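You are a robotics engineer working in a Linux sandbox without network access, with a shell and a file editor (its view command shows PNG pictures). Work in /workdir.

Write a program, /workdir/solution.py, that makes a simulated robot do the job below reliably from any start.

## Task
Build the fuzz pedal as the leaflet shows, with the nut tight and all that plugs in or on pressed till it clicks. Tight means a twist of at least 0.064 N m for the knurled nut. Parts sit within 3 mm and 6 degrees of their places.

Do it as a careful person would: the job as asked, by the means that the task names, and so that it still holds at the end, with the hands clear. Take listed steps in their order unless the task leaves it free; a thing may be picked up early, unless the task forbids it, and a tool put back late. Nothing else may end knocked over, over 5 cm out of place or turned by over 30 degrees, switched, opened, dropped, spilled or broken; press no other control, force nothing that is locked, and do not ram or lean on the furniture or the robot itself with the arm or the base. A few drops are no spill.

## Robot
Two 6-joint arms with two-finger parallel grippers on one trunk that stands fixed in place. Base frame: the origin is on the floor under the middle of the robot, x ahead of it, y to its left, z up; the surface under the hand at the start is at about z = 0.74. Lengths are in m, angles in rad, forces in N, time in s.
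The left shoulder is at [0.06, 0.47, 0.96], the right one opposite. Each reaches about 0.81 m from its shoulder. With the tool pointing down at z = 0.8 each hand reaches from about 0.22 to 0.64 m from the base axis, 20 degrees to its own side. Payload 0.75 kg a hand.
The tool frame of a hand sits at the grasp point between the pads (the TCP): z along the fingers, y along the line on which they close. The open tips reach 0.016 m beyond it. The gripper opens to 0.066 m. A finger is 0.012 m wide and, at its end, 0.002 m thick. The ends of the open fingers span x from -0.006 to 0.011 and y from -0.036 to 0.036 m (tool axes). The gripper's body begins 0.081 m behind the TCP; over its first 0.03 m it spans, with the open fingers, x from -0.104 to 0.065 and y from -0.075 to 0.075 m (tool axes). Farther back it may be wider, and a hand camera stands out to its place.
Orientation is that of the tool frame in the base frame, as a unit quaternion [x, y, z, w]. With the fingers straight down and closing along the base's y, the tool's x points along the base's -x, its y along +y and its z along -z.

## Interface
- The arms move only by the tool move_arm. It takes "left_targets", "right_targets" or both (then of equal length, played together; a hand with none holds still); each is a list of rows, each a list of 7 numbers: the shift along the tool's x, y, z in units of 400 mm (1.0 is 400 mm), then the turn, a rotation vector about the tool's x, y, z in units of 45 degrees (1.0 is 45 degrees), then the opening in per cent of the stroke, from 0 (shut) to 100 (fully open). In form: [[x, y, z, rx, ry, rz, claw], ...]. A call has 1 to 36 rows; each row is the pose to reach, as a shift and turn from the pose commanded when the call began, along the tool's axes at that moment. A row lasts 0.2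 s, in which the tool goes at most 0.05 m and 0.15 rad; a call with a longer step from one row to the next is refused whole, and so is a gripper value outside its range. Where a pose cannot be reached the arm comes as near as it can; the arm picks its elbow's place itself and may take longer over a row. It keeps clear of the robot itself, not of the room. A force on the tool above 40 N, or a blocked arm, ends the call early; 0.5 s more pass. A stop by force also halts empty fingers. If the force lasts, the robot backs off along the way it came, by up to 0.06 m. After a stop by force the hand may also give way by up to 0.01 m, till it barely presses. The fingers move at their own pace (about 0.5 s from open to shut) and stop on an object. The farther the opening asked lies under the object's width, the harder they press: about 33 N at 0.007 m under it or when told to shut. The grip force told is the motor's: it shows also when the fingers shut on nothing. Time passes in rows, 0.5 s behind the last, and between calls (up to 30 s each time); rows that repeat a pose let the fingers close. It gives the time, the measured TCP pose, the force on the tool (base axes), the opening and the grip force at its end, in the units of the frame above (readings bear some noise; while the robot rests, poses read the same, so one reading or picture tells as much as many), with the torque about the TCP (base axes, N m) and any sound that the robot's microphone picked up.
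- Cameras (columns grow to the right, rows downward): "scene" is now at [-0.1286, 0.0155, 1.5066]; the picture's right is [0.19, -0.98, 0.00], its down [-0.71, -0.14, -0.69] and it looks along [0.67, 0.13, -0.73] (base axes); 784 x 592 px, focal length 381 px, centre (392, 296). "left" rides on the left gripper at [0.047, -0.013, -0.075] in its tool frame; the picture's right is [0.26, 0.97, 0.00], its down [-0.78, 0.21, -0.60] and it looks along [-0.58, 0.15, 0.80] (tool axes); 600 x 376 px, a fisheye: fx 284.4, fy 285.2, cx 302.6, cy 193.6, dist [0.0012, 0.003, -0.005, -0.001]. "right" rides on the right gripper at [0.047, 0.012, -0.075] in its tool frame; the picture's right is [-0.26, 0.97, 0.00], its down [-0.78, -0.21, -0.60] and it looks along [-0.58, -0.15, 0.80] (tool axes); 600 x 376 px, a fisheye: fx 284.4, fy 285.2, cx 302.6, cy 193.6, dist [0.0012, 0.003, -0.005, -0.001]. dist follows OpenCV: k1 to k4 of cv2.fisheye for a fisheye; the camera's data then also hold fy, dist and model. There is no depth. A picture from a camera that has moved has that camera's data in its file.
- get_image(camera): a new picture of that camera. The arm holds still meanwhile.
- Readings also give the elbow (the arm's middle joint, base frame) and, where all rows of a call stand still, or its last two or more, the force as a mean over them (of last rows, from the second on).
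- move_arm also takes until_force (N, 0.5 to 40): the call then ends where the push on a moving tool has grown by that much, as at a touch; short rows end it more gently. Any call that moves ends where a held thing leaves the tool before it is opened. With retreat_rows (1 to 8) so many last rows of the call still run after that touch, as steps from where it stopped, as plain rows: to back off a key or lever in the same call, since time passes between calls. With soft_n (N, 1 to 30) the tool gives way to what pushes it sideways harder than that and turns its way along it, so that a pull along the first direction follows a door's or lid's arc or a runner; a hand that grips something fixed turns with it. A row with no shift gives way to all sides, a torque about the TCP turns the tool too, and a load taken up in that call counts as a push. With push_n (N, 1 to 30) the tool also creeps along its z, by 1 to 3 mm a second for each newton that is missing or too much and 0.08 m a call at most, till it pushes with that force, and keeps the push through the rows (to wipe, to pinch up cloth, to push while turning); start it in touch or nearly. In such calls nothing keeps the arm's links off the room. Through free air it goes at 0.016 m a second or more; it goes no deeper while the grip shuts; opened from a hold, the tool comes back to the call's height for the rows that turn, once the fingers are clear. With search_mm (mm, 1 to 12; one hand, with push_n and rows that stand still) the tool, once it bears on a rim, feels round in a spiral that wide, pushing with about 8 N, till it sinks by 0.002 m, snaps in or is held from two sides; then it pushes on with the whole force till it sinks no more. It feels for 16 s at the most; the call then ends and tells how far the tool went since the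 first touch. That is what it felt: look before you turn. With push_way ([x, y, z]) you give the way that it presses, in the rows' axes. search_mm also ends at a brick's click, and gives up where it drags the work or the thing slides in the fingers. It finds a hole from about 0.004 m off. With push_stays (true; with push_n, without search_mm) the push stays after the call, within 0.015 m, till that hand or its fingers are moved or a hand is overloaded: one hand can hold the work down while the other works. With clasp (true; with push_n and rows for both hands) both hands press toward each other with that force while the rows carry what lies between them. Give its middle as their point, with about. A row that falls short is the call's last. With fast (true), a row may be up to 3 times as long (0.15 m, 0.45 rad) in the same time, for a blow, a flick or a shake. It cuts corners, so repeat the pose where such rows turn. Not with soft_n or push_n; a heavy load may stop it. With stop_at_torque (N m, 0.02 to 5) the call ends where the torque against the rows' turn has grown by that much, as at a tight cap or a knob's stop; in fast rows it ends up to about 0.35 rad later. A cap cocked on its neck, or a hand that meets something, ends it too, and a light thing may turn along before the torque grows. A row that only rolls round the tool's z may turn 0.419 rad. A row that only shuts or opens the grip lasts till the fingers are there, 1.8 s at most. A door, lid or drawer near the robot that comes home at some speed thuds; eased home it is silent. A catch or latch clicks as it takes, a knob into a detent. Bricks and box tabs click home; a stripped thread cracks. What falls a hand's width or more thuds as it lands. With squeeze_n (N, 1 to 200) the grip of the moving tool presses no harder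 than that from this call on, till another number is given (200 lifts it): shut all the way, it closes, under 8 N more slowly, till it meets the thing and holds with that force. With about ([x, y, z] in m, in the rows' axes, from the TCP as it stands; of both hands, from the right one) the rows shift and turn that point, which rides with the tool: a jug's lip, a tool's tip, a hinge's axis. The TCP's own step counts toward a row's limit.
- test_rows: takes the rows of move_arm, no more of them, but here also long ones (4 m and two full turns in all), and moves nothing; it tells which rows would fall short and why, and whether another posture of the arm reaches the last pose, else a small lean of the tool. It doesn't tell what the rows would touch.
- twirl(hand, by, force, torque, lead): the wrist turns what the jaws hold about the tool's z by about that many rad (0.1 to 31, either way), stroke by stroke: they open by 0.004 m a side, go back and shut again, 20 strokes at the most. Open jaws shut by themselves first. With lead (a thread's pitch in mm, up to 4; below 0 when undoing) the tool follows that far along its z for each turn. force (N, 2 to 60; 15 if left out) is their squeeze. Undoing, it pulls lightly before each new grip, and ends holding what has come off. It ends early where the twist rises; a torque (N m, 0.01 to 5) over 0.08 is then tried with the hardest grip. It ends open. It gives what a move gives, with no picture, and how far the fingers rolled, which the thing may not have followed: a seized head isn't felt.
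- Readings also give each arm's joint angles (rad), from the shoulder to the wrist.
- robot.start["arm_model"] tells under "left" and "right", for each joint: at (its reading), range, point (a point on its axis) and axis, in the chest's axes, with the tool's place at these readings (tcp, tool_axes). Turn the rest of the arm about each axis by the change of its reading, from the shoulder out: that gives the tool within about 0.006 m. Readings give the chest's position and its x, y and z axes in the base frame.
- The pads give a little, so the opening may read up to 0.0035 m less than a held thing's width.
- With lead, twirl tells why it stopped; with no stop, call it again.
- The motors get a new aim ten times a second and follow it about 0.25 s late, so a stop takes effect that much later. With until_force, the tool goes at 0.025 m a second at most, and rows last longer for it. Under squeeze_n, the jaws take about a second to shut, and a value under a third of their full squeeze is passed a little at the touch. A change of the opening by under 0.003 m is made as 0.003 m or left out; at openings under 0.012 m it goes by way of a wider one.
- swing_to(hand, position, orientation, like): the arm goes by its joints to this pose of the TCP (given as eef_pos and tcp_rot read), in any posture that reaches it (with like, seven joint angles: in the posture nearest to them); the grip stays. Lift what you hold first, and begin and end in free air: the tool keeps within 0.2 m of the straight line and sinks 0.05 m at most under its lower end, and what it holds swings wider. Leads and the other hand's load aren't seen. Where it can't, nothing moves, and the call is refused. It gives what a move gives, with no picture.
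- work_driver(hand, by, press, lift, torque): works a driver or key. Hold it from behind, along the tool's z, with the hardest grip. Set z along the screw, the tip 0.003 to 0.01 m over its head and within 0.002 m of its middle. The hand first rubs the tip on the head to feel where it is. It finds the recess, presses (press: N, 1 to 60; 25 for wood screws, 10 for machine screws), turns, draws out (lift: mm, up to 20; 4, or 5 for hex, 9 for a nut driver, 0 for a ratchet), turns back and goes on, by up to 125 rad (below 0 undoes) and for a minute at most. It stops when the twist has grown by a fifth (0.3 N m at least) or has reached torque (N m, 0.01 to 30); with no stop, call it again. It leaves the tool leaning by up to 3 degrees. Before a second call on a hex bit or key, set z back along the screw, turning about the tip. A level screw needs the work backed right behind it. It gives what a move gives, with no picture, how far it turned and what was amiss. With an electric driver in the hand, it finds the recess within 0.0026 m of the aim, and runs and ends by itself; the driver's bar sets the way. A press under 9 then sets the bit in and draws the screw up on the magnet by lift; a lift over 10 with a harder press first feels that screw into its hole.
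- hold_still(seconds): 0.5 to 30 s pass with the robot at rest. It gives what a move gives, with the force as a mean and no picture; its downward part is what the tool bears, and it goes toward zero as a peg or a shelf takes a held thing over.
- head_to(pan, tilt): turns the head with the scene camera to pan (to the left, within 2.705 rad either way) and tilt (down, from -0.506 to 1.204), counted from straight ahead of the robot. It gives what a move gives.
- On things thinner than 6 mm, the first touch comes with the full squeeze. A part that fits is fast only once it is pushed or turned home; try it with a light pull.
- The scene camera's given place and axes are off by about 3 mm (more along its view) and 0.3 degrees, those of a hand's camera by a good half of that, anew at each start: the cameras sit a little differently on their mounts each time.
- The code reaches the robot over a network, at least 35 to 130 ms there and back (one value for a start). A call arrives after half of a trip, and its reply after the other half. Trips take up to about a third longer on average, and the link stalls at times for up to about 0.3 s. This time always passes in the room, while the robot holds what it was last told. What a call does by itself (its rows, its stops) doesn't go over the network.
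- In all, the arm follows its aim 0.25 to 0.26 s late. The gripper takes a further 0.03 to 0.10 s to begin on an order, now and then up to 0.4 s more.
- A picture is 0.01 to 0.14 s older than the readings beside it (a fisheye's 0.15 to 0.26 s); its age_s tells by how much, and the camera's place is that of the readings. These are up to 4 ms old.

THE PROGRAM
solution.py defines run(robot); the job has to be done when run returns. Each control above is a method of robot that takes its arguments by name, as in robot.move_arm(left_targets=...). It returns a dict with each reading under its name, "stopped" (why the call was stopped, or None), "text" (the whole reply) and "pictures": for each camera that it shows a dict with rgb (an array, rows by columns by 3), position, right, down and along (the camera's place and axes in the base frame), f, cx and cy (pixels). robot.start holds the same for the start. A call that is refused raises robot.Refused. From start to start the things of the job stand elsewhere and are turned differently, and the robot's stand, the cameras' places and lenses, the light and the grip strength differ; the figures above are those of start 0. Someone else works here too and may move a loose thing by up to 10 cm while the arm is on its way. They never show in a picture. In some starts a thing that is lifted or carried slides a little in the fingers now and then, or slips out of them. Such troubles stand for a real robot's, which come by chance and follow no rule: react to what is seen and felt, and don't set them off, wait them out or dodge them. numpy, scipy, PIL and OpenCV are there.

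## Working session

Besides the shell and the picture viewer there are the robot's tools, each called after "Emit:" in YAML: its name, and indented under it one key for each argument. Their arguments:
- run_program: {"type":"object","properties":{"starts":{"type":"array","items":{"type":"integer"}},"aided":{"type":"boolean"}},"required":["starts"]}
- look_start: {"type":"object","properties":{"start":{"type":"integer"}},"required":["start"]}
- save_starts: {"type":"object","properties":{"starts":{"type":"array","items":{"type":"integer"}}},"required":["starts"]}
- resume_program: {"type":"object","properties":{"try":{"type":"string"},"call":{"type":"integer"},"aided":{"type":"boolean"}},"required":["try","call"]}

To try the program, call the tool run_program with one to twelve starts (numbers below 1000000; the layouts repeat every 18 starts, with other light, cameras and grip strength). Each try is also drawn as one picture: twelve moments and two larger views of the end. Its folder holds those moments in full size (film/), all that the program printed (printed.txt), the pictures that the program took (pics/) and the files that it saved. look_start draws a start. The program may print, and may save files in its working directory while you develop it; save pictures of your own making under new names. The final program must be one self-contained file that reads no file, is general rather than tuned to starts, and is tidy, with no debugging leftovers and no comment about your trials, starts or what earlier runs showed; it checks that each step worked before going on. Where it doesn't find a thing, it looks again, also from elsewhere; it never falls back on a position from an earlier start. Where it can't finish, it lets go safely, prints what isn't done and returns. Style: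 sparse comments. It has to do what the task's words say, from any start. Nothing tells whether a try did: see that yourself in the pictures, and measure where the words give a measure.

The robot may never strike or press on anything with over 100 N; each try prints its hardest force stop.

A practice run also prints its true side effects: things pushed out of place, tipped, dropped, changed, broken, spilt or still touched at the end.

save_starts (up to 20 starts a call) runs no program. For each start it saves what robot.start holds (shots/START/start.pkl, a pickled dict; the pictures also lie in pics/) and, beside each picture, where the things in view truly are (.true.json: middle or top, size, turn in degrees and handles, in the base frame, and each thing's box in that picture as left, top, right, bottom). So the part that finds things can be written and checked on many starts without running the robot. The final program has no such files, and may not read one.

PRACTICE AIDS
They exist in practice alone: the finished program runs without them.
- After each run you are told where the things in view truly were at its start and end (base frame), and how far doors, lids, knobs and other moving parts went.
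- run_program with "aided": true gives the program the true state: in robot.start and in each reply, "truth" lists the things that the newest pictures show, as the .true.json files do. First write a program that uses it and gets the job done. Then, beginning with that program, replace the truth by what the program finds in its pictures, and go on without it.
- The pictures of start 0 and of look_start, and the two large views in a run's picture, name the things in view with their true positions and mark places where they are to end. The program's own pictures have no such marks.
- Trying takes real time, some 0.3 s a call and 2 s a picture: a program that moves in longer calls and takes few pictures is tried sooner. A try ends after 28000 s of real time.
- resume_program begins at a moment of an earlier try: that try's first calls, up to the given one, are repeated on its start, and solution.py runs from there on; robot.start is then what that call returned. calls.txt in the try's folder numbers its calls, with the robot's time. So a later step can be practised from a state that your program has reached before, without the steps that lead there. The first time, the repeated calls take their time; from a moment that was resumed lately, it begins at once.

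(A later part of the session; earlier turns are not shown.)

```bash
cd /workdir && cat src/i_moves.py
```

```text
class Move:
    """A way for an arm to take a body to a goal; grasp is the tool's pose in the body's frame."""

    def __init__(self, arm, body, grasp, hold, spare, goal):
        self.arm, self.body, self.grasp, self.spare, self.goal = arm, body, grasp, spare, goal
        self.width, self.play, self.fits = hold.width, hold.play, False
        self.held, self.regarded, self.alarms, self.returns = inv(grasp), False, 0, 0


def pad_middle(turn, depth):
    """The middle of the level line across the pads that lies depth over their lowest corner, in the tool's frame."""
    corners = FINGERS[1].prisms[0].points[[0, 1, 5, 4]] * [1, 0, 1]
    heights = corners @ turn[2] - (corners @ turn[2]).min() - depth
    return np.mean([a + (b - a) * h / (h - k) for a, b, h, k in
                    zip(corners, np.roll(corners, 1, 0), heights, np.roll(heights, 1)) if h * k < 0], 0)


def grasps(body, holds, steepest, skew=0.0):
    """Tool poses that pinch a body with a nearly level closing line, each with its hold and merit; skew takes it by the corners."""
    R, found = body.T[:3, :3], []
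    for hold in holds:
        if hold.axis is not None:
            closings = [s * rot_z(turn) @ R[:, hold.axis] for s in (-1, 1) for turn in {skew, -skew}]
            hold = copy.copy(hold)
            hold.width *= cos(skew) + sin(skew)
        elif abs(R[2, 2]) > 0.9:
            closings = [rot_z(a * DEG)[:, 0] for a in range(0, 360, 15)]
        else:
            closings = [s * unit(np.cross(UP, R[:, 2])) for s in (-1, 1)]
        for y, tilt, depth in itertools.product(closings, np.arange(-49, 50, 7) * DEG, hold.depths):
            if abs(y[2]) < 0.6 and abs(tilt) <= steepest and hold.width < STROKE - 5 * MM:
                z = unit(np.cross(y, UP) * sin(tilt) + np.cross(y, np.cross(y, UP)) * cos(tilt))
                turn = np.array([np.cross(y, z), y, z]).T
                if hold.axis is None and abs(R[2, 2]) > 0.9:
                    middle = pad_middle(turn, depth)
                else:
                    middle = FINGERTIP - UP * (depth - 5 * MM * abs(sin(tilt))) / cos(tilt)
                merit = hold.merit + 80 * (depth - hold.depths[0]) - 6 * max(abs(y[2]) - 0.3, 0)
                found.append((pose(apply(body.T, hold.centre) - turn @ middle, turn), hold, merit))
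    return found


def ease(arm, tools, margin=0.0):
    """How well an arm manages these tool poses; minus infinity where it does not."""
    higher = tools + pose([0, 0, 0.05]) - np.eye(4)
    leeway = np.minimum(arm.leeway(tools), arm.leeway(higher))
    wrists = (tools[:, :3, :3] @ WRIST_HULL.T + tools[:, :3, 3:]).transpose(0, 2, 1)
    clear = (wrists[..., 2] > floor(wrists) + 3 * MM).all(1)
    return np.where((leeway > margin) & clear, np.minimum(leeway / 0.3, 1) - 2 * (1 + tools[:, 2, 2]), -np.inf)


class Planner:
    """Chooses arms, grasps and places to set things down."""

    def __init__(self, bench, arms):
        self.bench, self.arms, self.builder, self.parts = bench, arms, None, dict(KIT)

    def taking(self, body, tool, hold):
        """The spare opening with which the hand can go down round a body, and its merit."""
        if body.distance(apply(tool, hull(hold.width + 1.2 * MM)[:2 * len(FINGER_HULL)])).min() < 0:
            return 0, -np.inf
        for spare, merit in ((12 * MM, 0), (8 * MM, -0.3), (5 * MM, -0.8)):
            spare = min(spare, STROKE - hold.width)
            clearance = min(self.bench.clearance(tool, hold.width + s, body.name) for s in (0, spare))
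            if clearance >= 1:
                return spare, merit + min(clearance, 3) / 4
        return 0, -np.inf

    def transfer(self, body, goal_sets, steepest=pi, facing=None, skew=0.0, sink=0.0):
        """The best move of a body to each set of goal poses in turn, where there is one.

        facing is a point on whose side the camera should be at the goal; sink is the room needed under the fingers there.
        """
        options = grasps(body, self.parts[body.name].holds, steepest, skew)
        if not options:
            return
        tools, taking = np.array([tool for tool, _, _ in options]), cache(lambda i: self.taking(body, *options[i][:2]))
        starts = np.array([ease(arm, tools) + [merit for _, _, merit in options] for arm in self.arms])
        if not any(taking(i)[0] for i in np.argsort(-starts.max(0)) if starts[:, i].max() > -np.inf):
            return
        for goals in goal_sets:
            pairs = []
            for arm, start in zip(self.arms, starts):
                usable = np.nonzero(start > -np.inf)[0]
                for goal in goals if len(usable) else ():
                    ends = goal @ inv(body.T) @ tools[usable]
                    merits = start[usable] + ease(arm, ends, 0.02 if facing is None else 0.07)
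                    if facing is not None:
                        merits += 0.4 * np.clip(ends[:, :2, 0] @ (facing - goal[:3, 3])[:2] / 0.02, -1, 1)
                    pairs += [(merits[k], arm, usable[k], goal, ends[k]) for k in np.nonzero(merits > -np.inf)[0]]
            best, tried = (-np.inf, None), 0
            for merit, arm, i, goal, end in sorted(pairs, key=lambda pair: -pair[0]):
                if merit + 1.5 < best[0] or tried > (40 if best[1] else 250):
                    break
                hold, (spare, bonus) = options[i][1], taking(i)
                if not spare:
                    starts[:, i] = -np.inf
                    continue
                tried += 1
                clearance = self.bench.clearance(raised(end, -sink), hold.width + LET_GO, body.name)
                merit += bonus + min(clearance, 3) / 4
                if clearance >= 1 and merit > best[0]:
                    best = merit, Move(arm, body, inv(body.T) @ tools[i], hold, spare, goal)
            if best[1]:
                yield best[1]

    def fitting(self, body):
        """The move that takes a body straight to its place on the pedal, if there is one."""
        part, pedal = self.parts[body.name], self.bench.bodies["base"]
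        if body.T[2, 2] < 0.8 or body.name not in STANDS and (body.T[2, 2] < 0.95 or body.perched):
            return None
        place = raised(pedal.T @ part.place, part.drop)
        count = part.turns or 12
        goals = [place @ pose(R=rot_z(2 * pi * k / count)) for k in range(count)]
        steepest, sink = (50 * DEG, 0) if body.name in STANDS else (15 * DEG, 2 * MM)
        for move in self.transfer(body, [goals], steepest, pedal.centre, sink=sink):
            move.fits = True
            return move

    def spots(self, body):
        """Free places on the table, first those that the builder reaches easily."""
        places = grid(np.arange(0.22, 0.6, 0.015), np.arange(-0.36, 0.36, 0.015), [TABLE])
        gaps = self.bench.free_space(places, body.name) - min(body.model.radius, 0.035 if body.model.large else 0.02)
        reach = np.linalg.norm((places - self.builder.shoulder)[:, :2], axis=1)
        merits = np.minimum(gaps, 0.03) / 0.015 - np.clip((np.abs(reach - 0.45) - 0.08) / 0.04, 0, 2)
        merits -= np.linalg.norm(places - body.centre, axis=1) / 0.15
        chosen = []
        for i in np.argsort(-merits):
            if gaps[i] > 0.004 and all(np.linalg.norm(places[i] - p) > 0.025 for p in chosen):
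                chosen.append(places[i])
        return chosen

    def setting_down(self, body, attitudes=None, good=lambda moved: True, skew=0.0):
        """Moves that set a body down on a free spot, in its present attitude or one of these, so that it is good."""
        sets = ([body.at(resting(body.model, rot_z(yaw) @ R, spot))
                 for yaw in np.arange(12) * pi / 6 for R in attitudes or [body.T[:3, :3]]] for spot in self.spots(body))
        yield from self.transfer(body, ([moved.T for moved in each if self.bench.gap_round(moved) > 0.008 and good(moved)]
                                        for each in sets), skew=skew)

    def staging(self, body):
        """A move that sets a body down where, and how, it is easier to take on."""
        def handier(arms, skew=0.0):
            for steepest in [30 * DEG] if upright else tipped - np.array([48, 41, 34]) * DEG:
                if self.can_take(body, arms, steepest):
                    break
                yield from self.setting_down(body, good=lambda moved: self.can_take(moved, arms, steepest), skew=skew)

        tipped = angle_between(body.T[:3, 2], UP)
        upright, hinge = tipped < 0.3, unit(np.cross(body.T[:3, 2], UP))
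        shorts = [0] if upright else [0, 40] if body.model.large else [0, 8, 16]
        raising = [rot(hinge * (tipped - short * DEG)) @ body.T[:3, :3] for short in shorts]
        if tipped > 2.3:
            raising = [turn(s * pi / 2) for turn in (rot_x, rot_y) for s in (1, -1)]
        ready = (move for move in itertools.islice(self.setting_down(body, raising), 30) if self.fitting(settled(body.at(move.goal))))
        return next(itertools.chain(ready, handier([self.builder]), () if upright else self.setting_down(body, raising),
                                    *(handier(self.arms, skew) for skew in SKEWS)), None)

    def aside(self, body):
        """A move that just takes a body out of the way."""
        return self.boldly(lambda: next((move for skew in SKEWS for move in self.setting_down(body, skew=skew)), None))

    def boldly(self, plan):
        """The plan that goes least far into the unknown round the parts."""
        for self.bench.daring in (0, 0.012, 0.025, 0.04, 0.06):
            move = plan()
            if move:
                return move

    def unstacking(self, name):
        """A move that takes a part other than this one off what it is perched on."""
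        return next(filter(None, (self.aside(body) for body in self.bench.others(name) if body.perched and body.name != "base")), None)

    def clearing(self, body):
        """A move that takes a close neighbour of a body away."""
        gaps = {other: other.gap_to(body.points).min() for other in self.bench.others(body.name)
                if other.name in KIT and other.name not in ("base", *STANDS)}
        return next(filter(None, (self.aside(other) for other in sorted(gaps, key=gaps.get) if gaps[other] < 0.03)), None)

    def passing(self, body, goals):
        """How closely a body passes the others when it is carried to each of these poses."""
        shifts = goals[:, None, :3, 3] - body.T[:3, 3]
        turns = wrap(heading(goals[:, :3, 0].T) - heading(body.T[:, 0]))
        corners = grid(*np.linspace(body.model.low, body.model.high, 3).T[:2], [0]) @ body.T[:3, :3].T
        swept = [body.T[:3, 3] + shifts * share + corners @ Rotation.from_euler("z", -turns[:, None] * share).as_matrix()
                 for share in (0.2, 0.4, 0.6, 0.8)]
        return np.min([other.gap_to(np.hstack(swept)).min(1) for other in self.bench.others(body.name)], 0)

    def workplace(self):
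        """Chooses the builder; gives whether the base will then be in a place that serves, and the next move, if any."""
        bodies, pedal, move = self.bench.bodies, self.bench.bodies["base"], self.unstacking("base")
        if move:
            return False, move
        thin = [bodies[name] for name in STANDS if name in bodies]
        loose = [body for body in bodies.values() if body.name in KIT and not body.model.large and body not in thin]
        fixed = {name: body for name, body in bodies.items() if body not in loose}
        poses = np.array([pedal.T] + [pose([x, y, TABLE], rot_z(yaw * DEG)) for x in np.arange(0.25, 0.52, 0.015)
                                      for y in np.arange(-0.24, 0.24, 0.015) for yaw in range(0, 360, 15)])

        def placed(points):
            return (poses[:, :3, :3] @ points.T + poses[:, :3, 3:]).transpose(0, 2, 1)

        outlines = placed(pedal.model.lattice[pedal.model.lattice[:, 2] == 0])
        with self.bench.supposing(fixed):
            gaps = self.bench.free_space(outlines, "base").min(1)
        in_way = np.zeros((len(loose), len(poses)), bool)
        for k, body in enumerate(loose):
            gap = body.gap_to(outlines).min(1)
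            in_way[k], gaps = gap < 0.008, np.where(gap < 0.008, gaps, np.minimum(gaps, gap))
        work = placed(np.array([part.place[:3, 3] for part in KIT.values()]))
        reaches = np.array([np.linalg.norm((work - arm.shoulder)[..., :2], axis=2).max(1) for arm in self.arms])
        merits = np.minimum(gaps, 0.03) / 0.015 - np.maximum(reaches - 0.54, 0) / 0.03 - np.maximum(reaches[::-1] - 0.6, 0) / 0.04
        merits -= 1.5 * in_way.sum(0) + np.maximum(0.285 - work[..., 0].min(1), 0) / 0.005
        merits -= np.clip(1 - self.passing(pedal, poses) / 0.02, 0, 1.2)
        merits[:, 0] += -np.inf if pedal.perched else 1.5
        merits[(reaches > 0.585) | (gaps < 0.006)] = -np.inf
        tried = []
        for k, i in zip(*np.unravel_index(np.argsort(-merits, axis=None), merits.shape)):
            if merits[k, i] == -np.inf or len(tried) > 60:
                break
            if any(k == j and np.abs(work[m] - work[i]).max() < 0.025 for j, m in tried):
                continue
            tried.append((k, i))
            self.builder, there = self.arms[k], {"base": pedal.at(poses[i])}
            cleared = fixed | {body.name: body for body, out in zip(loose, in_way[:, i]) if not out}
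            with self.bench.supposing(cleared | there):
                if not all(self.boldly(lambda: self.fitting(body)) for body in thin):
                    continue
            with self.bench.supposing(cleared):
                move = self.boldly(lambda: next(self.transfer(pedal, [[poses[i]]]), None)) if i else None
            if in_way[:, i].any() and (move or not i):
                self.bench.reserved = [there["base"]]
                move, self.bench.reserved = self.aside(loose[in_way[:, i].argmax()]), []
            if move or not (i or in_way[:, i].any()):
                return not in_way[:, i].any(), move
        return False, None

    def way_out(self, body):
        """The short shift that takes a body farthest into the open."""
        def openness(way):
            shifted = apply(body.T, body.model.lattice) + way
            reach = min(np.linalg.norm((body.centre + way - arm.shoulder)[:2]) for arm in self.arms)
            return self.bench.free_space(shifted, body.name).min() - 0.5 * max(reach - 0.5, 0.28 - body.centre[0] - way[0], 0)

        return max((rot_z(a * DEG)[:, 0] * 0.035 for a in range(0, 360, 20)), key=lambda way: openness(way) + openness(way / 2))

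    def viewpoint(self, place, earlier, active, height):
        """An arm and a tool pose that show a place from another side than the earlier views did."""
        best = -np.inf, None, None
        seen = [unit(view.T[:3, 3] - place) for view in earlier]
        for arm in self.arms:
            outward = unit((place - arm.shoulder) * [1, 1, 0])
            turns = [rot(np.cross(outward, UP) * lean * DEG) @ rot_z(yaw * DEG) @ DOWN
                     for lean in (-15, 0, 20, 40) for yaw in range(0, 360, 30)]
            tools = np.array([pose(place - R @ [0.015, 0, height], R) for R in turns])
            for merit, T in zip(ease(arm, tools), tools):
                side = unit(apply(T, arm.mount[:3, 3]) - place)
                merit += 2 * min([angle_between(side, other) for other in seen] + [0.6]) + 0.7 * (arm is active)
                if merit > best[0]:
                    T = raised(T, self.bench.lift_needed(apply(T, hull(STROKE)), None))
                    merit -= 20 * (T[2, 3] - place[2] - height)
                    best = max(best, (merit if arm.leeway(T) > 0 else -np.inf, arm, T), key=SCORE)
        return best[1:]

    def fingertip(self, spot):
        """The arm and the hand's turn with which shut fingertips best press on a spot."""
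        tools = np.array([pose(spot - R @ FINGERTIP, R) for R in (rot_z(a * DEG) @ DOWN for a in range(0, 360, 15))])
        rooms = np.array([min(self.bench.clearance(raised(T, 1.5 * MM), 0, None), 3) for T in tools])
        merits = np.array([ease(arm, tools) + rooms + (arm is self.builder) for arm in self.arms])
        k, i = np.unravel_index(merits.argmax(), merits.shape)
        if merits[k, i] == -np.inf:
            raise Trouble("no fingertip gets there")
        return self.arms[k], tools[i, :3, :3]

    def assemble(self, names):
        """Makes these parts pieces of the pedal."""
        pedal = self.parts["base"] = copy.copy(KIT["base"])
        prisms = list(pedal.model.prisms)
        for name in names:
            prisms += [prism.moved(KIT[name].place) for prism in KIT[name].model.prisms]
            if KIT[name].model.large:
                pedal.key, pedal.area = KIT[name].key, KIT[name].area
        pedal.model = self.bench.bodies["base"].model = Model(prisms)

    def can_take(self, body, arms, steepest):
        """Whether one of these arms can take a body easily, with its hand within an angle of the body's axis."""
        options = [o for o in grasps(body, self.parts[body.name].holds, pi) if angle_between(-o[0][:3, 2], body.T[:3, 2]) < steepest]
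        eases = np.max([ease(arm, np.array([tool for tool, _, _ in options])) for arm in arms], 0) if options else []
        return any(e > -0.3 and self.taking(body, tool, hold)[1] > 0.3 for e, (tool, hold, _) in zip(eases, options))


def settled(body):
    """A body that was let go nearly upright, once it has fallen onto its foot."""
    if body.T[2, 2] < 0.9:
        return body
    return body.at(resting(body.model, uprighting(body.T[:3, 2]) @ body.T[:3, :3], apply(body.T, body.model.centres[0])))
```

```bash
cd /workdir && sed -n 1,350p src/j_job.py
```

```text
# ---------------------------------------------------------------- the job

SURVEY = np.array([[0.72, -0.27, 2.43, -0.04, 1.09, -0.57], [0.26, 0.24, 1.74, -0.12, 1.2, -1.52],
                   [0.44, 0.58, 1.25, -0.2, 1.1, -2.63], [0.76, 0.27, 1.83, -0.13, 1.05, -1.79],
                   [0.97, 0.37, 1.74, 0.02, 0.98, -0.61], [0.9, 0.56, 1.41, -0.3, 1.11, -0.14],
                   [0.74, 0.71, 1.24, -0.06, 0.97, -0.02], [0.77, 0.7, 1.22, 0.3, 1.29, 0.74],
                   [0.59, 0.92, 0.73, -0.02, 1.43, 0.07], [0.33, 0.46, 1.46, 0.04, 1.34, 0.05],
                   [0.56, 0.39, 1.63, 0.13, 1.09, 1.56], [0.65, 0.17, 1.98, 0.02, 0.88, 2.73],
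                   [0.24, 0.38, 1.55, 0.01, 0.92, 2.8]])
PARKED = np.array([0.0, -0.2, 1.79, 0.0, 1.55, 0.0])
HOVER, NUT_STROKE = 0.04, 1.5 * pi
MISHAPS = Trouble, ValueError, LookupError, cv2.error  # A picture that shows too little can upset a fit.
DITHER = np.c_[[0, 0, 1, -1, 0, 0, 1, -1, 1, -1], [0, 0, 0, 0, 1, -1, 1, -1, -1, 1], np.zeros((10, 4))] * MM


class Job:
    def __init__(self, robot):
        readings, self.sounds = dict(robot.start), []
        self.arms = [Arm(robot, hand, readings, self.sounds) for hand in HANDS]
        self.bench, self.active, self.move, self.troubled = Bench(), None, None, False
        self.planner = Planner(self.bench, self.arms)
        self.fitted, self.sure, self.excused = [], False, 0
        self.dropped, self.misfits, self.rolls, self.baffled = set(), 0, 0, False
        self.turned, self.twists, self.tight = 0.0, [], False

    @property
    def pedal(self):
        return self.bench.bodies["base"]

    @property
    def unlatched(self):
        """How many fitted parts are not clicked in, going by the snaps and pops heard."""
        clicked = self.sounds.count("snap") - self.sounds.count("pop") + self.excused
        return sum(KIT[name].clicks for name in self.fitted) - clicked

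    @property
    def undone(self):
        steps = [f"fit the {name}" for name in ORDER if name not in self.fitted]
        return steps + ["tighten the nut"] * (not self.tight) + ["press all parts home"] * (self.unlatched + self.excused > 0)

    def use(self, arm):
        """Only one hand at a time is over the table."""
        if self.active not in (None, arm):
            self.bench.travel(self.active, self.active.forward(PARKED))
        self.active = arm

    def survey(self):
        for arm in self.arms:
            self.bench.travel(arm, arm.forward(PARKED))
        views = []
        for arm in self.arms:
            self.use(arm)
            own = []
            for q in SURVEY:
                self.bench.travel(arm, arm.forward(q))
                own.append(arm.look())
            arm.balance = balance_colours(own)
            arm.refresh(own[0])
            arm.mount = fit_mount(own)
            views += [arm.view(view.picture, view.read, view.gap) for view in own]
        found = find_kit(views)
        print({n: round(float(s), 2) for n, (s, b) in found.items()})  #D
        for name in KIT:
            score, body = found.get(name, (0, None))
            if score > 0.45:
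                self.bench.bodies[name] = body
            else:
                self.bench.missing[name] = body.centre if body else np.array([0.42, 0, TABLE])
        for body in self.bench.others():
            self.bench.adopt(body, views)
        self.bench.mark_out()

    def peer(self, place, earlier, height=0.085):
        """A close view of a place, or None if no hand gets there."""
        arm, T = self.planner.viewpoint(place, earlier, self.active, height)
        if arm:
            self.use(arm)
            arm.opening = STROKE
            self.bench.travel(arm, T)
            return arm.look()

    def seek(self, name, last, places=()):
        """Looks for a part where it was last known to be, then at further places; if it is found, gives the views."""
        part, scene, views, leads = self.planner.parts[name], self.bench.others(name), [], []
        queue, best = [last] * 3 + list(places), (0.3, None)
        home = self.fitted and name != "base" and Body(name, part.model, self.pedal.T @ part.place)
        while queue:
            place = queue.pop(0) * [1, 1, 0] + TABLE * UP
            view = self.peer(place, views, max(0.085, 1.4 * part.model.radius))
            if not view:
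                continue
            views.append(view)
            score, body = find_lost(views, name, part, place, scene, [best[1], home], name in STANDS and name not in self.dropped)
            if body: note("search", views[-1], [body], scene, score, np.r_[body.centre - last, 0, 0, 0]); dump(f"seek{len(NOTES) - 1}", (views, name, place, scene)); print("     up", body.T[2, :3], body.perched)  #D
            if body and part.model.large:
                score -= 4 * max(self.bench.outside(body.centre), 0)  # The floor beyond the table can pass for a large part.
            best = max(best, (score, body), key=SCORE)
            if score > 0.28 and hypot(*(body.centre - place)[:2]) > 0.04:
                if all(np.linalg.norm(body.centre - lead) > 0.03 for lead in leads):
                    leads.append(body.centre)
                    queue[:0] = [body.centre] * 2
            elif len(views) > 1 and score > max(0.6 - 0.05 * len(views), 0.42 - 0.015 * len(views), 0.3, best[0] - 0.1):
                self.bench.adopt(body, views)
                body.vouched = True
                return views
            if len(views) % 6 == 0 and best[1]:
                queue.insert(0, best[1].centre)
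                best = max(0.3, best[0] - 0.1), best[1]

    def search(self, name):
        """Finds a missing part, and any of its neighbours that it has pushed."""
        last, places = self.bench.missing[name], grid(np.arange(0.24, 0.62, 0.09), np.arange(-0.36, 0.37, 0.09), [TABLE])
        views = self.seek(name, last, sorted(places[self.bench.outside(places) < 0.06], key=lambda place: np.linalg.norm(place - last)))
        if not views:
            raise Stuck(f"the {name} cannot be found")
        for other in self.bench.others(name):
            scene = self.bench.others(other.name)
            near = other.name in KIT and other.gap_to(np.vstack([last, self.bench.bodies[name].points])).min() < 0.02
            showing = best_views(views, other.centre, scene, 2, views) if near else []
            if showing: print("   neighbour", other.name, round(fit_lying(showing, other.at(other.T), scene, (3, 1.5)), 2))  #D
            if showing and fit_lying(showing, other.at(other.T), scene, (3, 1.5)) < 0.35:
                self.seek(other.name, other.centre)

    def holding(self, arm):
        return abs(arm.gap - self.move.width) < 3 * MM

    def back_off(self):
        """After trouble: the hand clear of everything, and empty."""
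        arm = self.active
        if arm.load and self.holding(arm) and self.move.returns < 2:
            self.move.returns += 1
            arm.line(raised(arm.tool, 0.02), learn=0)
            self.move.goal = self.move.body.T
            self.put_down(self.move)
            self.bench.lose(self.move.body)
        elif arm.load:
            self.bench.lose(arm.load.at(arm.tool @ arm.load.T))
            self.dropped.add(arm.load.name)
            arm.load = None
            arm.grip(arm.gap + LET_GO)
        else:
            arm.line(raised(arm.tool, 0.03), learn=0)

    def locate(self, body, view):
        """Corrects the pose of a body on the table from a close view."""
        part, scene = self.planner.parts[body.name], self.bench.others(body.name)
        trial, centre = body.at(body.T), body.centre
        shift = best_shift([Outline(view, trial, scene)], 14)
        trial.shift(np.r_[view.on_level(view.project(centre) + shift, centre[2]) - centre, 0, 0, 0])
        support = fit_lying([view], trial, scene, (4, 2.5, 1.5))
        score = max(support, (support + likeness([view], trial, part.key, scene)) / 2)
        if body.name.endswith("knob") and body.T[2, 2] > 0.9:
            trial.T = trial.T @ pose(R=rot_z(pointer_angle(view, trial)))
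        if body.name.endswith("jack"):
            turned = trial.at(trial.T)
            trial = turned if orient([view], turned, scene) > 0.01 else trial
        if not part.turns and abs(body.T[2, 2]) > 0.9:
            trial.T = pose(trial.T[:3, 3], body.T[:3, :3])
        note("locate", view, [trial], scene, score, offset(trial.T, body.T))  #D
        if score > 0.3:
            body.T = trial.T
        elif not body.vouched:
            self.bench.lose(body)
            raise Trouble(f"the {body.name} is not where it was")

    def inspect(self, arm, view):
        """Corrects the pose of the load in the hand; tells whether it still sits as it was gripped."""
        load, key = arm.load, self.planner.parts[arm.load.name].key
        tool, scene = view.T @ inv(arm.mount), self.bench.others(load.name)

        def trial(start, shift, turn, reaches=(6, 4, 2.5, 1.5)):
            body = load.at(tool @ start)
            fit = Fit(scene).free(body, shift, turn, axes=tool[:3, :3]).see([view], [body]).solve(reaches)
            return max(fit.support() - 0.1, (fit.support() + likeness([view], body, key, scene)) / 2), inv(tool) @ body.T

        def strayed(T):
            before, now = (view.project(apply(tool @ P, load.model.points)) for P in (self.move.held, T))
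            tipped = angle_between(T[:3, 2], self.move.held[:3, 2]) / DEG
            return max(np.linalg.norm(now - before, axis=1).mean(), 0.6 * tipped) > 6 + 2 * self.move.alarms

        score, T = trial(self.move.held, [0.8, 0.2, 1.5 if load.model.large else 0.12], [0.3, 0.4, self.move.play])
        if self.move.regarded:
            unmoved = trial(self.move.held, 0.1, 0.3, (1.5,))
            print("      unmoved", round(unmoved[0], 2), round(score, 2))  #D
            score, T = unmoved if unmoved[0] > score - 0.05 else (score, T)
        if score < 0.33 or strayed(T):
            slides = itertools.product((0, 3, -3, 6, -6), (0, 4), (0, 12, -12))
            starts = [pose(FINGERTIP + [x * MM, 0, z * MM], rot_y(turn * DEG)) @ pose(-FINGERTIP) @ self.move.held for x, z, turn in slides]
            other, slid = max((trial(start, [2, 0.3, 1.5], [1.5, 5, 3]) for start in starts), key=SCORE)
            print("   slid?", round(score, 2), round(other, 2), offset(slid, self.move.held) * np.repeat([1e3, 1 / DEG], 3))  #D
            plain = other > score + 0.08 + 0.07 * self.move.alarms and (other > 0.4 or score < 0.2)
            if plain if strayed(slid) else other > score + 0.15 or strayed(T):
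                score, T = other, slid
        firm = not strayed(T)
        note(f"inspect {firm}", view, [load.at(tool @ T)], scene, score, offset(T, self.move.held))  #D
        if load.name.endswith("knob") and (tool @ T)[2, 2] > 0.9:
            T = T @ pose(R=rot_z(pointer_angle(view, load.at(tool @ T))))
            print("      pointer", round(offset(T, self.move.held)[5] / DEG, 1))  #D
        load.T = T
        return firm

    def straddle(self, arm, T, body):
        """Brings the open fingers down to T, a second time if they miss it; tells whether nothing was in their way."""
        tips = apply(T, hull(arm.opening))[:, 2].min() - body.points[:, 2].min()
        goal = raised(T, -1.5 * MM * (-0.5 * MM < tips < 1.2 * MM))
        for first in (True, False):
            arm.line(withdrawn(goal, 0.018), learn=0.8 * first)
            if body.name in STANDS:
                arm.descend(T, np.array([9, 5, 2]) * MM)
            arm.line(goal, learn=0)
            miss = arm.miss(T)
            print("straddle", miss * 1e3)  #D
            if miss[2] < -4 * MM or miss[2] < 2 * MM and hypot(*miss[:2]) < 2.5 * MM:
                break
            goal = nudge(goal, np.r_[miss * 0.8 * first, 0, 0, 0])
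        if -4 * MM < miss[2] < -1 * MM:
            arm.line(raised(goal, 0.8 * miss[2]), learn=0)
        return arm.miss(T)[2] > -4 * MM

    def regard(self, move):
        """Looks at the load over the bare table; unless it has tipped, how it sits there becomes its seat."""
        arm, loose = move.arm, self.planner.parts[move.body.name].drop
        firm = self.inspect(arm, arm.look())
        if not firm and angle_between(arm.load.T[:3, 2], move.held[:3, 2]) > (15 if loose else 4) * DEG:
            return False
        yaw = heading(move.held[:3, :3].T @ arm.load.T[:3, 0])
        move.held = arm.load.T if loose else pose(arm.load.T[:3, 3], move.held[:3, :3] @ rot_z(yaw * (move.play > 1)))
        move.regarded = True
        return True

    def take(self, move):
        arm, body, self.move = move.arm, move.body, move
        self.use(arm)
        arm.opening = move.width + move.spare
        self.bench.travel(arm, raised(body.T @ move.grasp, HOVER))
        self.locate(body, arm.look())
        T = body.T @ move.grasp
        turned = np.linalg.norm(offset(T, arm.tool)[3:]) > 25 * DEG
        if turned or arm.leeway(T) < -0.03 or self.bench.clearance(T, arm.opening, body.name, ground=False) < 0.3:
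            raise Trouble(f"the {body.name} needs another grasp")
        if self.straddle(arm, T, body):
            arm.grip(0)
        print("take", arm.hand, body.name, "miss", arm.miss(T) * 1e3, "tilt", round(angle_between(T[:3, 2], -UP) / DEG))  #D
        print("gap", arm.gap, move.width, arm.reading("grip_force"), "miss", arm.miss(T) * 1e3)  #D
        if arm.opening or not 0.6 * move.width < arm.gap < move.width + 3 * MM:
            arm.grip(move.width + move.spare)
            self.bench.lose(body)
            raise Trouble(f"the {body.name} is not in the fingers")
        held, move.width = inv(arm.tool) @ body.T, arm.gap + 1 * MM
        held[1, 3] = inv(move.grasp)[1, 3]
        move.held = pose(held[:3, 3], inv(move.grasp)[:3, :3])
        arm.load = body.at(move.held)
        del self.bench.bodies[body.name]
        arm.line(raised(arm.tool, 0.02))
        return self.regard(move)

    def let_go(self, move):
        """Opens as far as there is room, and farther if the fingers still bear on something."""
        arm = move.arm
        body, arm.load = arm.load.at(arm.tool @ arm.load.T), None
        room = {spare: min(self.bench.clearance(arm.tool, move.width + spare, None, False), 1) for spare in (10 * MM, 7 * MM, LET_GO)}
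        arm.relax()
        arm.grip(move.width + max(room, key=lambda spare: room[spare] + 10 * spare))
        for _ in range(3):
            if arm.reading("grip_force") > 3:
                arm.grip(arm.opening + 4 * MM)
        print("let go", arm.gap, arm.reading("grip_force"))  #D
        return body

    def put_down(self, move):
        arm = move.arm
        level = arm.load.at(move.goal).points[:, 2].min()

        def landing():
            T = move.goal @ inv(arm.load.T)
            if arm.leeway(T) < -0.02 or self.bench.clearance(T, move.width, None, ground=False) < 0 or \
                    angle_between(T[:3, 2], (move.goal @ move.grasp)[:3, 2]) > 10 * DEG:
                T = move.goal @ move.grasp
            return raised(T, max(level - apply(T, arm.load.points)[:, 2].min(), TABLE - apply(T, hull(move.width))[:, 2].min()))

        self.bench.travel(arm, raised(landing(), 0.012))
        self.inspect(arm, arm.look())
        T = landing()
        arm.line(raised(T, -1.5 * MM), stride=0.006, learn=0)
        print("put", arm.miss(T) * 1e3, arm.reading("ft_force"), "tilt", round(angle_between(T[:3, 2], -UP) / DEG))  #D
        body = settled(self.let_go(move))
        body.T = raised(body.T, level - body.points[:, 2].min())
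        self.bench.bodies[body.name] = body
        righted = angle_between(move.body.T[2, :3], move.goal[2, :3]) > 0.3 and KIT[body.name].rests[0] is UPRIGHT
        if move.body.perched or righted:
            self.bench.lose(body)
        arm.line(withdrawn(arm.tool, 0.02))

    def sight(self, arm, views):
        """Corrects the pedal's pose from close views."""
        for view in views if arm.load else ():
            view.others = [arm.load.at(view.T @ inv(arm.mount) @ arm.load.T)]
        score, T = fit_pedal(views, self.pedal, self.bench.others("base"))
        note("sight", views[-1], [self.pedal.at(T)], self.bench.others("base"), score, offset(T, self.pedal.T))  #D
        if score < 0.2:
            self.bench.lose(self.pedal)
            raise Trouble("the pedal is not where it was")
        self.pedal.T = T

    def sight_aside(self, arm, T):
        """Sights the pedal from beside a tool pose at which the load hides it: from both sides, if both are over the table."""
        asides = [nudge(T, np.r_[self.pedal.T[:3, 0] * side * 0.07, 0, 0, 0]) for side in (1, -1)]
        beyond = [self.bench.outside(apply(P, arm.load.centre)) if arm.leeway(P) > 0 else np.inf for P in asides]
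        views = []
        for aside, distance in zip(asides, beyond):
            if distance <= max(min(beyond), 0.01) < np.inf:
                self.bench.travel(arm, aside)
                views.append(arm.look())
        self.sight(arm, views)

    def aim(self, arm, place):
        """The tool pose that brings the load to its place, by a new picture."""
        view = arm.look()
        if not self.inspect(arm, view):
            raise Slid(f"the {arm.load.name} has slid in the fingers")
        if not arm.load.model.large:
            self.sight(arm, [view])
        print("      load on pedal", offset(inv(self.pedal.T) @ arm.tool @ arm.load.T, place) * np.repeat([1e3, 1 / DEG], 3))  #D
        T = self.pedal.T @ place @ inv(arm.load.T)
        if arm.leeway(T) < -0.03 or np.abs(arm.joints(T) - arm.read).max() > 1.2:
            raise Trouble(f"the {arm.load.name} cannot be brought to its place as it is held")
        return T

    def enter(self, arm, place, entry):
        """Lowers the load into its place from just above; gives the tool's goal, and whether it got past the rim."""
        def above():
            return raised(self.pedal.T @ place @ inv(arm.load.T), 0.065 if arm.load.name == "cover" else entry + 0.016)

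        if arm.load.model.large:
            self.sight_aside(arm, above())
        self.bench.travel(arm, above())
        for _ in range(3):
            arm.line(raised(self.aim(arm, place), entry + 0.009), 0.005)
            T = self.aim(arm, place)
            if arm.descend(T, entry + np.array([6.5, 4, 2]) * MM) < 1.4 * MM:
                break
            print("AGAIN", -arm.miss(T) * 1e3)  #D
            arm.line(raised(T, entry + 0.014))
        print("ABOVE", -arm.miss(T) * 1e3)  #D
        for height in np.linspace(entry, -1 * MM, int(entry / (4.5 * MM)) + 2)[1:]:
            arm.line(raised(T, height), 0.002, learn=0)
            print("ENTER", round(height * 1e3, 1), -arm.miss(T) * 1e3, arm.reading("ft_force"))  #D
            if -arm.miss(T)[2] > max(height + 3 * MM, 5.5 * MM):
```

```bash
cd /workdir && sed -n 351,700p src/j_job.py
```

```text
                return T, False
        return T, True

    def peck(self, arm, T):
        """Lowers a ring that hangs on a shoulder anew from just over it, till it slips past; tells whether it has."""
        for dither in DITHER:
            height = -arm.miss(T)[2]
            if not 3 * MM < height < 8.5 * MM:
                break
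            arm.line(raised(nudge(T, 0.5 * dither), height + 2 * MM), 0.002, learn=0)
            arm.line(nudge(T, 0.5 * dither), 0.002, learn=0)
            print("PECK", -arm.miss(T) * 1e3)  #D
        return -arm.miss(T)[2] < 3 * MM

    def wiggle(self, arm, T, entry):
        """Eases a load that bears on the rim of its place into it; tells whether it went in."""
        def sunk():
            return -arm.miss(T)[2] < max(min(start, entry) - 2 * MM, 3 * MM)

        start = -arm.miss(T)[2]
        if start > entry + 3 * MM:
            return False
        arm.press(2)
        if not sunk():
            arm.feel()
        print("FEEL", round(start * 1e3, 1), -arm.miss(T) * 1e3)  #D
        return sunk() and np.linalg.norm(arm.miss(T)[:2]) < 4 * MM

    def seat(self, arm, T, part, patient):
        """Presses the load home; tells whether it may be let go. If patient, it has to have clicked for that."""
        snaps, heights = self.sounds.count("snap"), [-arm.miss(T)[2]]
        presses = (8, 1.0), (14, part.entry + 0.5 * MM), (20, 3.5 * MM), (26, 3.5 * MM)
        for force, highest in presses[:3] if part.holds[0].axis is None else presses:
            if not -3 * MM < heights[-1] < highest or (self.unlatched < 0 if part.clicks else heights[-1] < 1.5 * MM):
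                break
            arm.press(force)
            heights.append(-arm.miss(T)[2])
            print("PRESS", force, -arm.miss(T) * 1e3, arm.reading("ft_force"))  #D
        arm.press(3)
        if not part.clicks:
            return heights[-1] < 3 * MM
        inside, slid = min(heights[:2]) < min(part.entry - 1.4 * MM, 4 * MM), heights[-1] < -3 * MM
        return self.unlatched < 0 or slid or inside and (self.sounds.count("snap") > snaps or not patient)

    def install(self, move):
        arm, name = move.arm, move.body.name
        part, place = KIT[name], inv(self.pedal.T) @ move.goal
        self.excused += min(self.unlatched, 0)
        for attempt, dither in enumerate(DITHER[:5] if part.clicks else DITHER):
            T, entered = self.enter(arm, nudge(place, dither), part.entry)
            if part.drop:
                entered = self.peck(arm, T)
            elif not entered and part.clicks and attempt % 2:
                entered = self.wiggle(arm, T, part.entry)
            if entered and (part.drop or self.seat(arm, T, part, self.misfits < (8 if self.may_be_rolled(name) else 2))):
                break
            arm.line(raised(T, -arm.miss(T)[2] + 2 * MM), 0.005, learn=0)
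            arm.line(raised(T, part.entry + 0.014), 0.005, learn=0)
            self.misfits += entered
            if entered or self.unlatched > 0:
                raise Trouble(f"the {name} does not go home")
        else:
            raise Trouble(f"the {name} does not go in")
        self.fitted.append(name)
        self.sure = not part.clicks or self.unlatched <= 0
        body = self.let_go(move)
        if name.endswith("knob"):
            self.point(move, body)
        arm.line(raised(arm.tool, 0.03), learn=0)
        arm.grip(move.width + 0.025)
        if not part.clicks:
            self.sure = self.verify(arm, name)

    def point(self, move, knob):
        """Turns a knob that the open fingers are still round till its line points as on the leaflet."""
        arm, opening = move.arm, move.arm.opening
        for _ in range(3):
            view = arm.look()
            Fit(self.bench.others()).free(knob, 1.5, [1, 1, 0.1]).see([view], [knob]).solve((5, 3, 1.5))
            error = wrap(heading(knob.T[:, 0]) + pointer_angle(view, knob) - heading(self.pedal.T[:, 0]))
            note("point", view, [knob], self.bench.others(), 0, np.r_[0, 0, 0, 0, 0, error])  #D
            if abs(error) < 2.5 * DEG:
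                break
            arm.grip(0)
            arm.roll(np.clip(error, -0.5, 0.5), apply(inv(arm.tool), knob.centre))
            arm.relax()
            arm.grip(opening)

    def check(self, view, name, lift):
        """Looks at a part that should sit by lift over its place; gives how far over it it does, or None if it is not there."""
        part = KIT[name]
        body = Body(name, part.model, raised(self.pedal.T @ part.place, lift))
        if name != "cover":
            view.others = [body]
            self.sight(view.arm, [view])
            view.others, body.T = [], raised(self.pedal.T @ part.place, lift)
        scene = self.bench.others()
        fit = Fit(scene).free(body, [0.5, 0.5, 2], [1, 1, 2]).see([view], [body]).solve((5, 3, 1.5))
        off = offset(body.T, self.pedal.T @ part.place)
        note("check", view, [body], scene, fit.support(), off)  #D
        return off[2] if fit.support() > 0.2 else None

    def verify(self, arm, name):
        """Whether a part that does not click is seen in its place, from here or else from other sides."""
        views, lift = [arm.look()], 6 * MM * (name == "nut")
        while self.check(views[-1], name, lift) is None:
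            view = len(views) < 3 and self.peer(apply(self.pedal.T, KIT[name].place[:3, 3]), views)
            if not view:
                return False
            views.append(view)
        return True

    def push(self, name):
        """Presses on a fitted part with shut fingertips, if it can be got at."""
        spot = KIT["blue pot" if name == "board" else name].place[:3, 3] * [1, 1, 0]
        depth, prism = self.pedal.model.cast(spot + 0.1 * UP, -UP[None])
        if self.pedal.model.prisms[prism[0]].colour == "orange":
            return True
        spot = spot + (0.1 - depth[0]) * UP
        arm, turn = self.planner.fingertip(apply(self.pedal.T, spot))
        self.use(arm)
        arm.opening = 0.03
        self.bench.travel(arm, pose(apply(self.pedal.T, spot) + 0.025 * UP - turn @ FINGERTIP, turn))
        self.sight(arm, [arm.look()])
        T, arm.opening = pose(apply(self.pedal.T, spot) - turn @ FINGERTIP, turn), 0.0
        for _ in range(3):
            arm.line(raised(T, 0.012))
            if arm.descend(T, np.array([8, 5, 2, -1]) * MM) < 1.8 * MM:
                break
        for force in (8, 14, 20, 24):
            if self.unlatched > 0 and -arm.miss(T)[2] > -4 * MM:
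                arm.press(force)
                print("PUSH", name, force, -arm.miss(T) * 1e3, arm.reading("ft_force"))  #D
        arm.press(3)
        arm.line(raised(arm.tool, 0.025), learn=0)
        return True

    def mend(self, names):
        """Presses these parts in turn till all fitted parts are clicked in; tells whether they are."""
        for name in names:
            if self.unlatched > 0 and KIT[name].clicks:
                self.persist(f"pressing the {name}", lambda: self.push(name), 4)
        return self.unlatched <= 0

    def screw(self):
        """Gives the nut one stroke; tells whether the twist has risen to tight."""
        def grasp(height):
            tip = apply(self.pedal.T, KIT["nut"].place[:3, 3]) + height * UP
            q = arm.joints(pose(tip + FINGERTIP[2] * UP, DOWN))
            turn = arm.forward(np.r_[q[:5], -arm.side * NUT_STROKE / 2])[:3, :3]
            return pose(tip - turn @ FINGERTIP, turn)

        arm = self.planner.builder
        self.use(arm)
        arm.opening = 0.031
        self.bench.travel(arm, grasp(0.032))
        expected = max(6 * MM - self.turned / (2 * pi) * 0.9 * MM, 0)
        height = self.check(arm.look(), "nut", expected) or expected
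        T = grasp(np.clip(height, 0, 6 * MM) + 2.5 * MM)
        arm.line(raised(T, 0.017))
        arm.descend(T, np.array([12, 8, 5, 2, 0]) * MM)
        arm.grip(0)
        print("NUT", round(self.turned / 2 / pi, 2), round(height * 1e3, 1), "gap", arm.gap, -arm.miss(T) * 1e3)  #D
        try:
            if abs(arm.gap - 0.0195) > 2.5 * MM:
                raise Trouble("the nut is not in the fingers")
            pivot = apply(inv(arm.tool) @ T, FINGERTIP) * [1, 0, 1]
            arm.press(7)
            angle, rises = 0.0, [0.0]
            while angle < NUT_STROKE - 0.05 and not self.tight:
                step = 1 if rises[-1] > 0.075 else 3 if rises[-1] > 0.045 else 7 if self.turned > 10 * pi else 70
                step = min(step * DEG, NUT_STROKE - angle)
                twist = arm.roll(step, pivot)
                angle, self.turned = angle + step, self.turned + step
                rises.append(twist - np.median(self.twists[:24] + [twist]))
                self.twists.append(twist)
                self.tight = any(len(rises) > n and np.mean(rises[-n:]) > least and min(rises[-n:]) > 0.04
                                 for n, least in ((4, 0.095), (14, 0.075)))
            print("   twists", np.array(self.twists[-len(rises) + 1:]), -arm.miss(T) * 1e3, arm.gap)  #D
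        finally:
            arm.relax()
            arm.grip(0.031)
        arm.line(raised(arm.tool, 0.025), learn=0)
        return self.tight

    def recover(self):
        if self.troubled:
            self.back_off()
            self.troubled = False
        while self.bench.missing:
            self.search(next(iter(self.bench.missing)))

    def persist(self, what, step, tries=12):
        """Repeats a step till it says that it is done, and recovers from trouble in between."""
        for _ in range(tries):
            try:
                self.recover()
                if step():
                    return
            except MISHAPS as trouble:
                print(f"Trouble with {what}: {trouble}")
                if not isinstance(trouble, Trouble): import traceback; print("CRASH", traceback.format_exc()); say("CRASH", trouble)  #D
                self.troubled = True
        raise Stuck(f"{what} keeps failing")

    def dislodge(self, body):
        """A part that no hand can take is looked at again; the next time it is drawn into the open with shut fingertips."""
        self.bench.lose(body)
        self.baffled = not self.baffled
        print("BAFFLED", body.name, self.baffled)  #D
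        if not self.baffled:
            spot, way = body.top_over(apply(body.T, body.model.centres[0])), self.planner.way_out(body)
            arm, turn = self.planner.fingertip(spot)
            self.use(arm)
            T, arm.opening = pose(spot - turn @ FINGERTIP, turn), 0.0
            self.bench.travel(arm, raised(T, 0.012))
            arm.descend(T, np.array([8, 5, 2, -1]) * MM)
            arm.line(nudge(T, np.r_[way - 3 * MM * UP, 0, 0, 0]), 0.006, learn=0)
            print("DRAG", way * 1e3, -arm.miss(T) * 1e3, arm.reading("ft_force"))  #D
            arm.relax()
            arm.line(raised(arm.tool, 0.025), learn=0)
            self.dropped.add(body.name)

    def arrange(self):
        """Makes one move toward a good place for the base; tells whether it is there."""
        there, move = self.planner.workplace()
        if move:
            self.take(move)
            self.put_down(move)
        elif not there:
            self.dislodge(self.pedal)
        return there

    def may_be_rolled(self, name):
        """A jack looks the same on its four long sides, but clicks in on only one."""
        return name.endswith("jack") and name in self.dropped

    def fit(self, name):
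        """Makes one move toward fitting a part; tells whether that has fitted it."""
        self.secure(name)
        body, planner = self.bench.bodies[name], self.planner
        if self.may_be_rolled(name) and self.rolls < self.misfits:
            body.T, self.rolls = rolled(body, 90), self.misfits
        move = planner.unstacking(name) or planner.boldly(lambda: planner.fitting(body) or planner.staging(body)) or planner.clearing(body)
        if not move:
            self.dislodge(body)
            return False
        arm, firm = move.arm, self.take(move)
        if not move.fits:
            self.put_down(move)
            return False
        for _ in range(4):
            room = self.bench.clearance(move.goal @ inv(arm.load.T), move.width, None, ground=False)
            if not firm or room < -1 and not KIT[name].drop:
                break
            with suppress(Slid):
                self.install(move)
                return True
            print("SLID")  #D
            self.bench.travel(arm, raised(body.T @ inv(move.held), 0.02))
            firm = self.regard(move)
            move.alarms += 1
        raise Trouble(f"the {name} sits badly in the fingers")

    def disown(self, name):
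        """Counts a part that does not sit right as loose again."""
        self.fitted.remove(name)
        self.planner.assemble(self.fitted)
        body = self.bench.bodies[name] = Body(name, KIT[name].model, self.pedal.T @ KIT[name].place)
        if name.endswith("jack"):
            body.T = body.T @ pose(R=rot_z(pi))
        if not KIT[name].clicks:
            self.bench.lose(body)

    def secure(self, name):
        """If a fitted part was heard to come loose, presses those round this one's place till it clicks again."""
        nearest = sorted(reversed(self.fitted), key=lambda other: np.linalg.norm((KIT[other].place - KIT[name].place)[:2, 3]))
        nearest = [other for other in nearest if KIT[other].clicks]
        if not self.mend(nearest[:1] * 2 + nearest[1:] + nearest[:2]):
            print(f"A part near the {name} came loose and was not heard to click in again.")
            self.excused += self.unlatched

    def add(self, name):
        """Fits a part, anew if it does not sit right, and sees to it that all is still clicked in."""
        self.misfits = self.rolls = 0
        for chances in (2, 1, 0):
            self.persist(f"fitting the {name}", lambda: name in self.fitted or self.fit(name), 36)
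            if name == "nut" and self.sure:
                checkpoint(self, "nut on")  #D
                self.persist("tightening the nut", self.screw, 14)
            self.planner.assemble(self.fitted)
            if self.sure or KIT[name].clicks and self.mend([name] * 2):
                break
            if not chances:
                raise Stuck(f"the {name} does not sit right")
            print("DISOWN", name)  #D
            self.disown(name)
        self.secure(name)

    def build(self):
        if not self.bench.bodies:  #D<
            self.survey()  #D>
            checkpoint(self, "survey")  #D
        if not self.fitted:  #D<
            self.persist("placing the base", self.arrange)  #D>
            checkpoint(self, "arranged")  #D
        for name in ORDER:
            if name in self.fitted and (name != "nut" or self.tight): continue  #D
            print("=====", name)  #D
            self.add(name)
            checkpoint(self, name)  #D
            if name == LAST: break  #D

    def leave(self):
        """Sets down what is still held, where it came from or else right below, and parks the hand."""
        arm = self.active
        if arm and (arm.load or self.troubled):
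            with suppress(*MISHAPS):
                self.back_off()
        if arm and arm.load:
            with suppress(Trouble):
                arm.line(raised(arm.tool, self.bench.lift_needed(apply(raised(arm.tool, -1), arm.load.points), None) - 1.015), learn=0)
            with suppress(Trouble):
                self.let_go(self.move)
        for _ in range(3):
            with suppress(Trouble):
                self.use(None)


def run(robot):
    job = Job(robot)
    try:
        job.build()
    except Exception as problem:
        print(f"Not done: {problem}. Still to do: {', '.join(job.undone)}.")
        import traceback; say("Not done", problem); print("CRASH" * (not isinstance(problem, Stuck)), traceback.format_exc())  #D
    job.leave()
    finish(job)  #D
```

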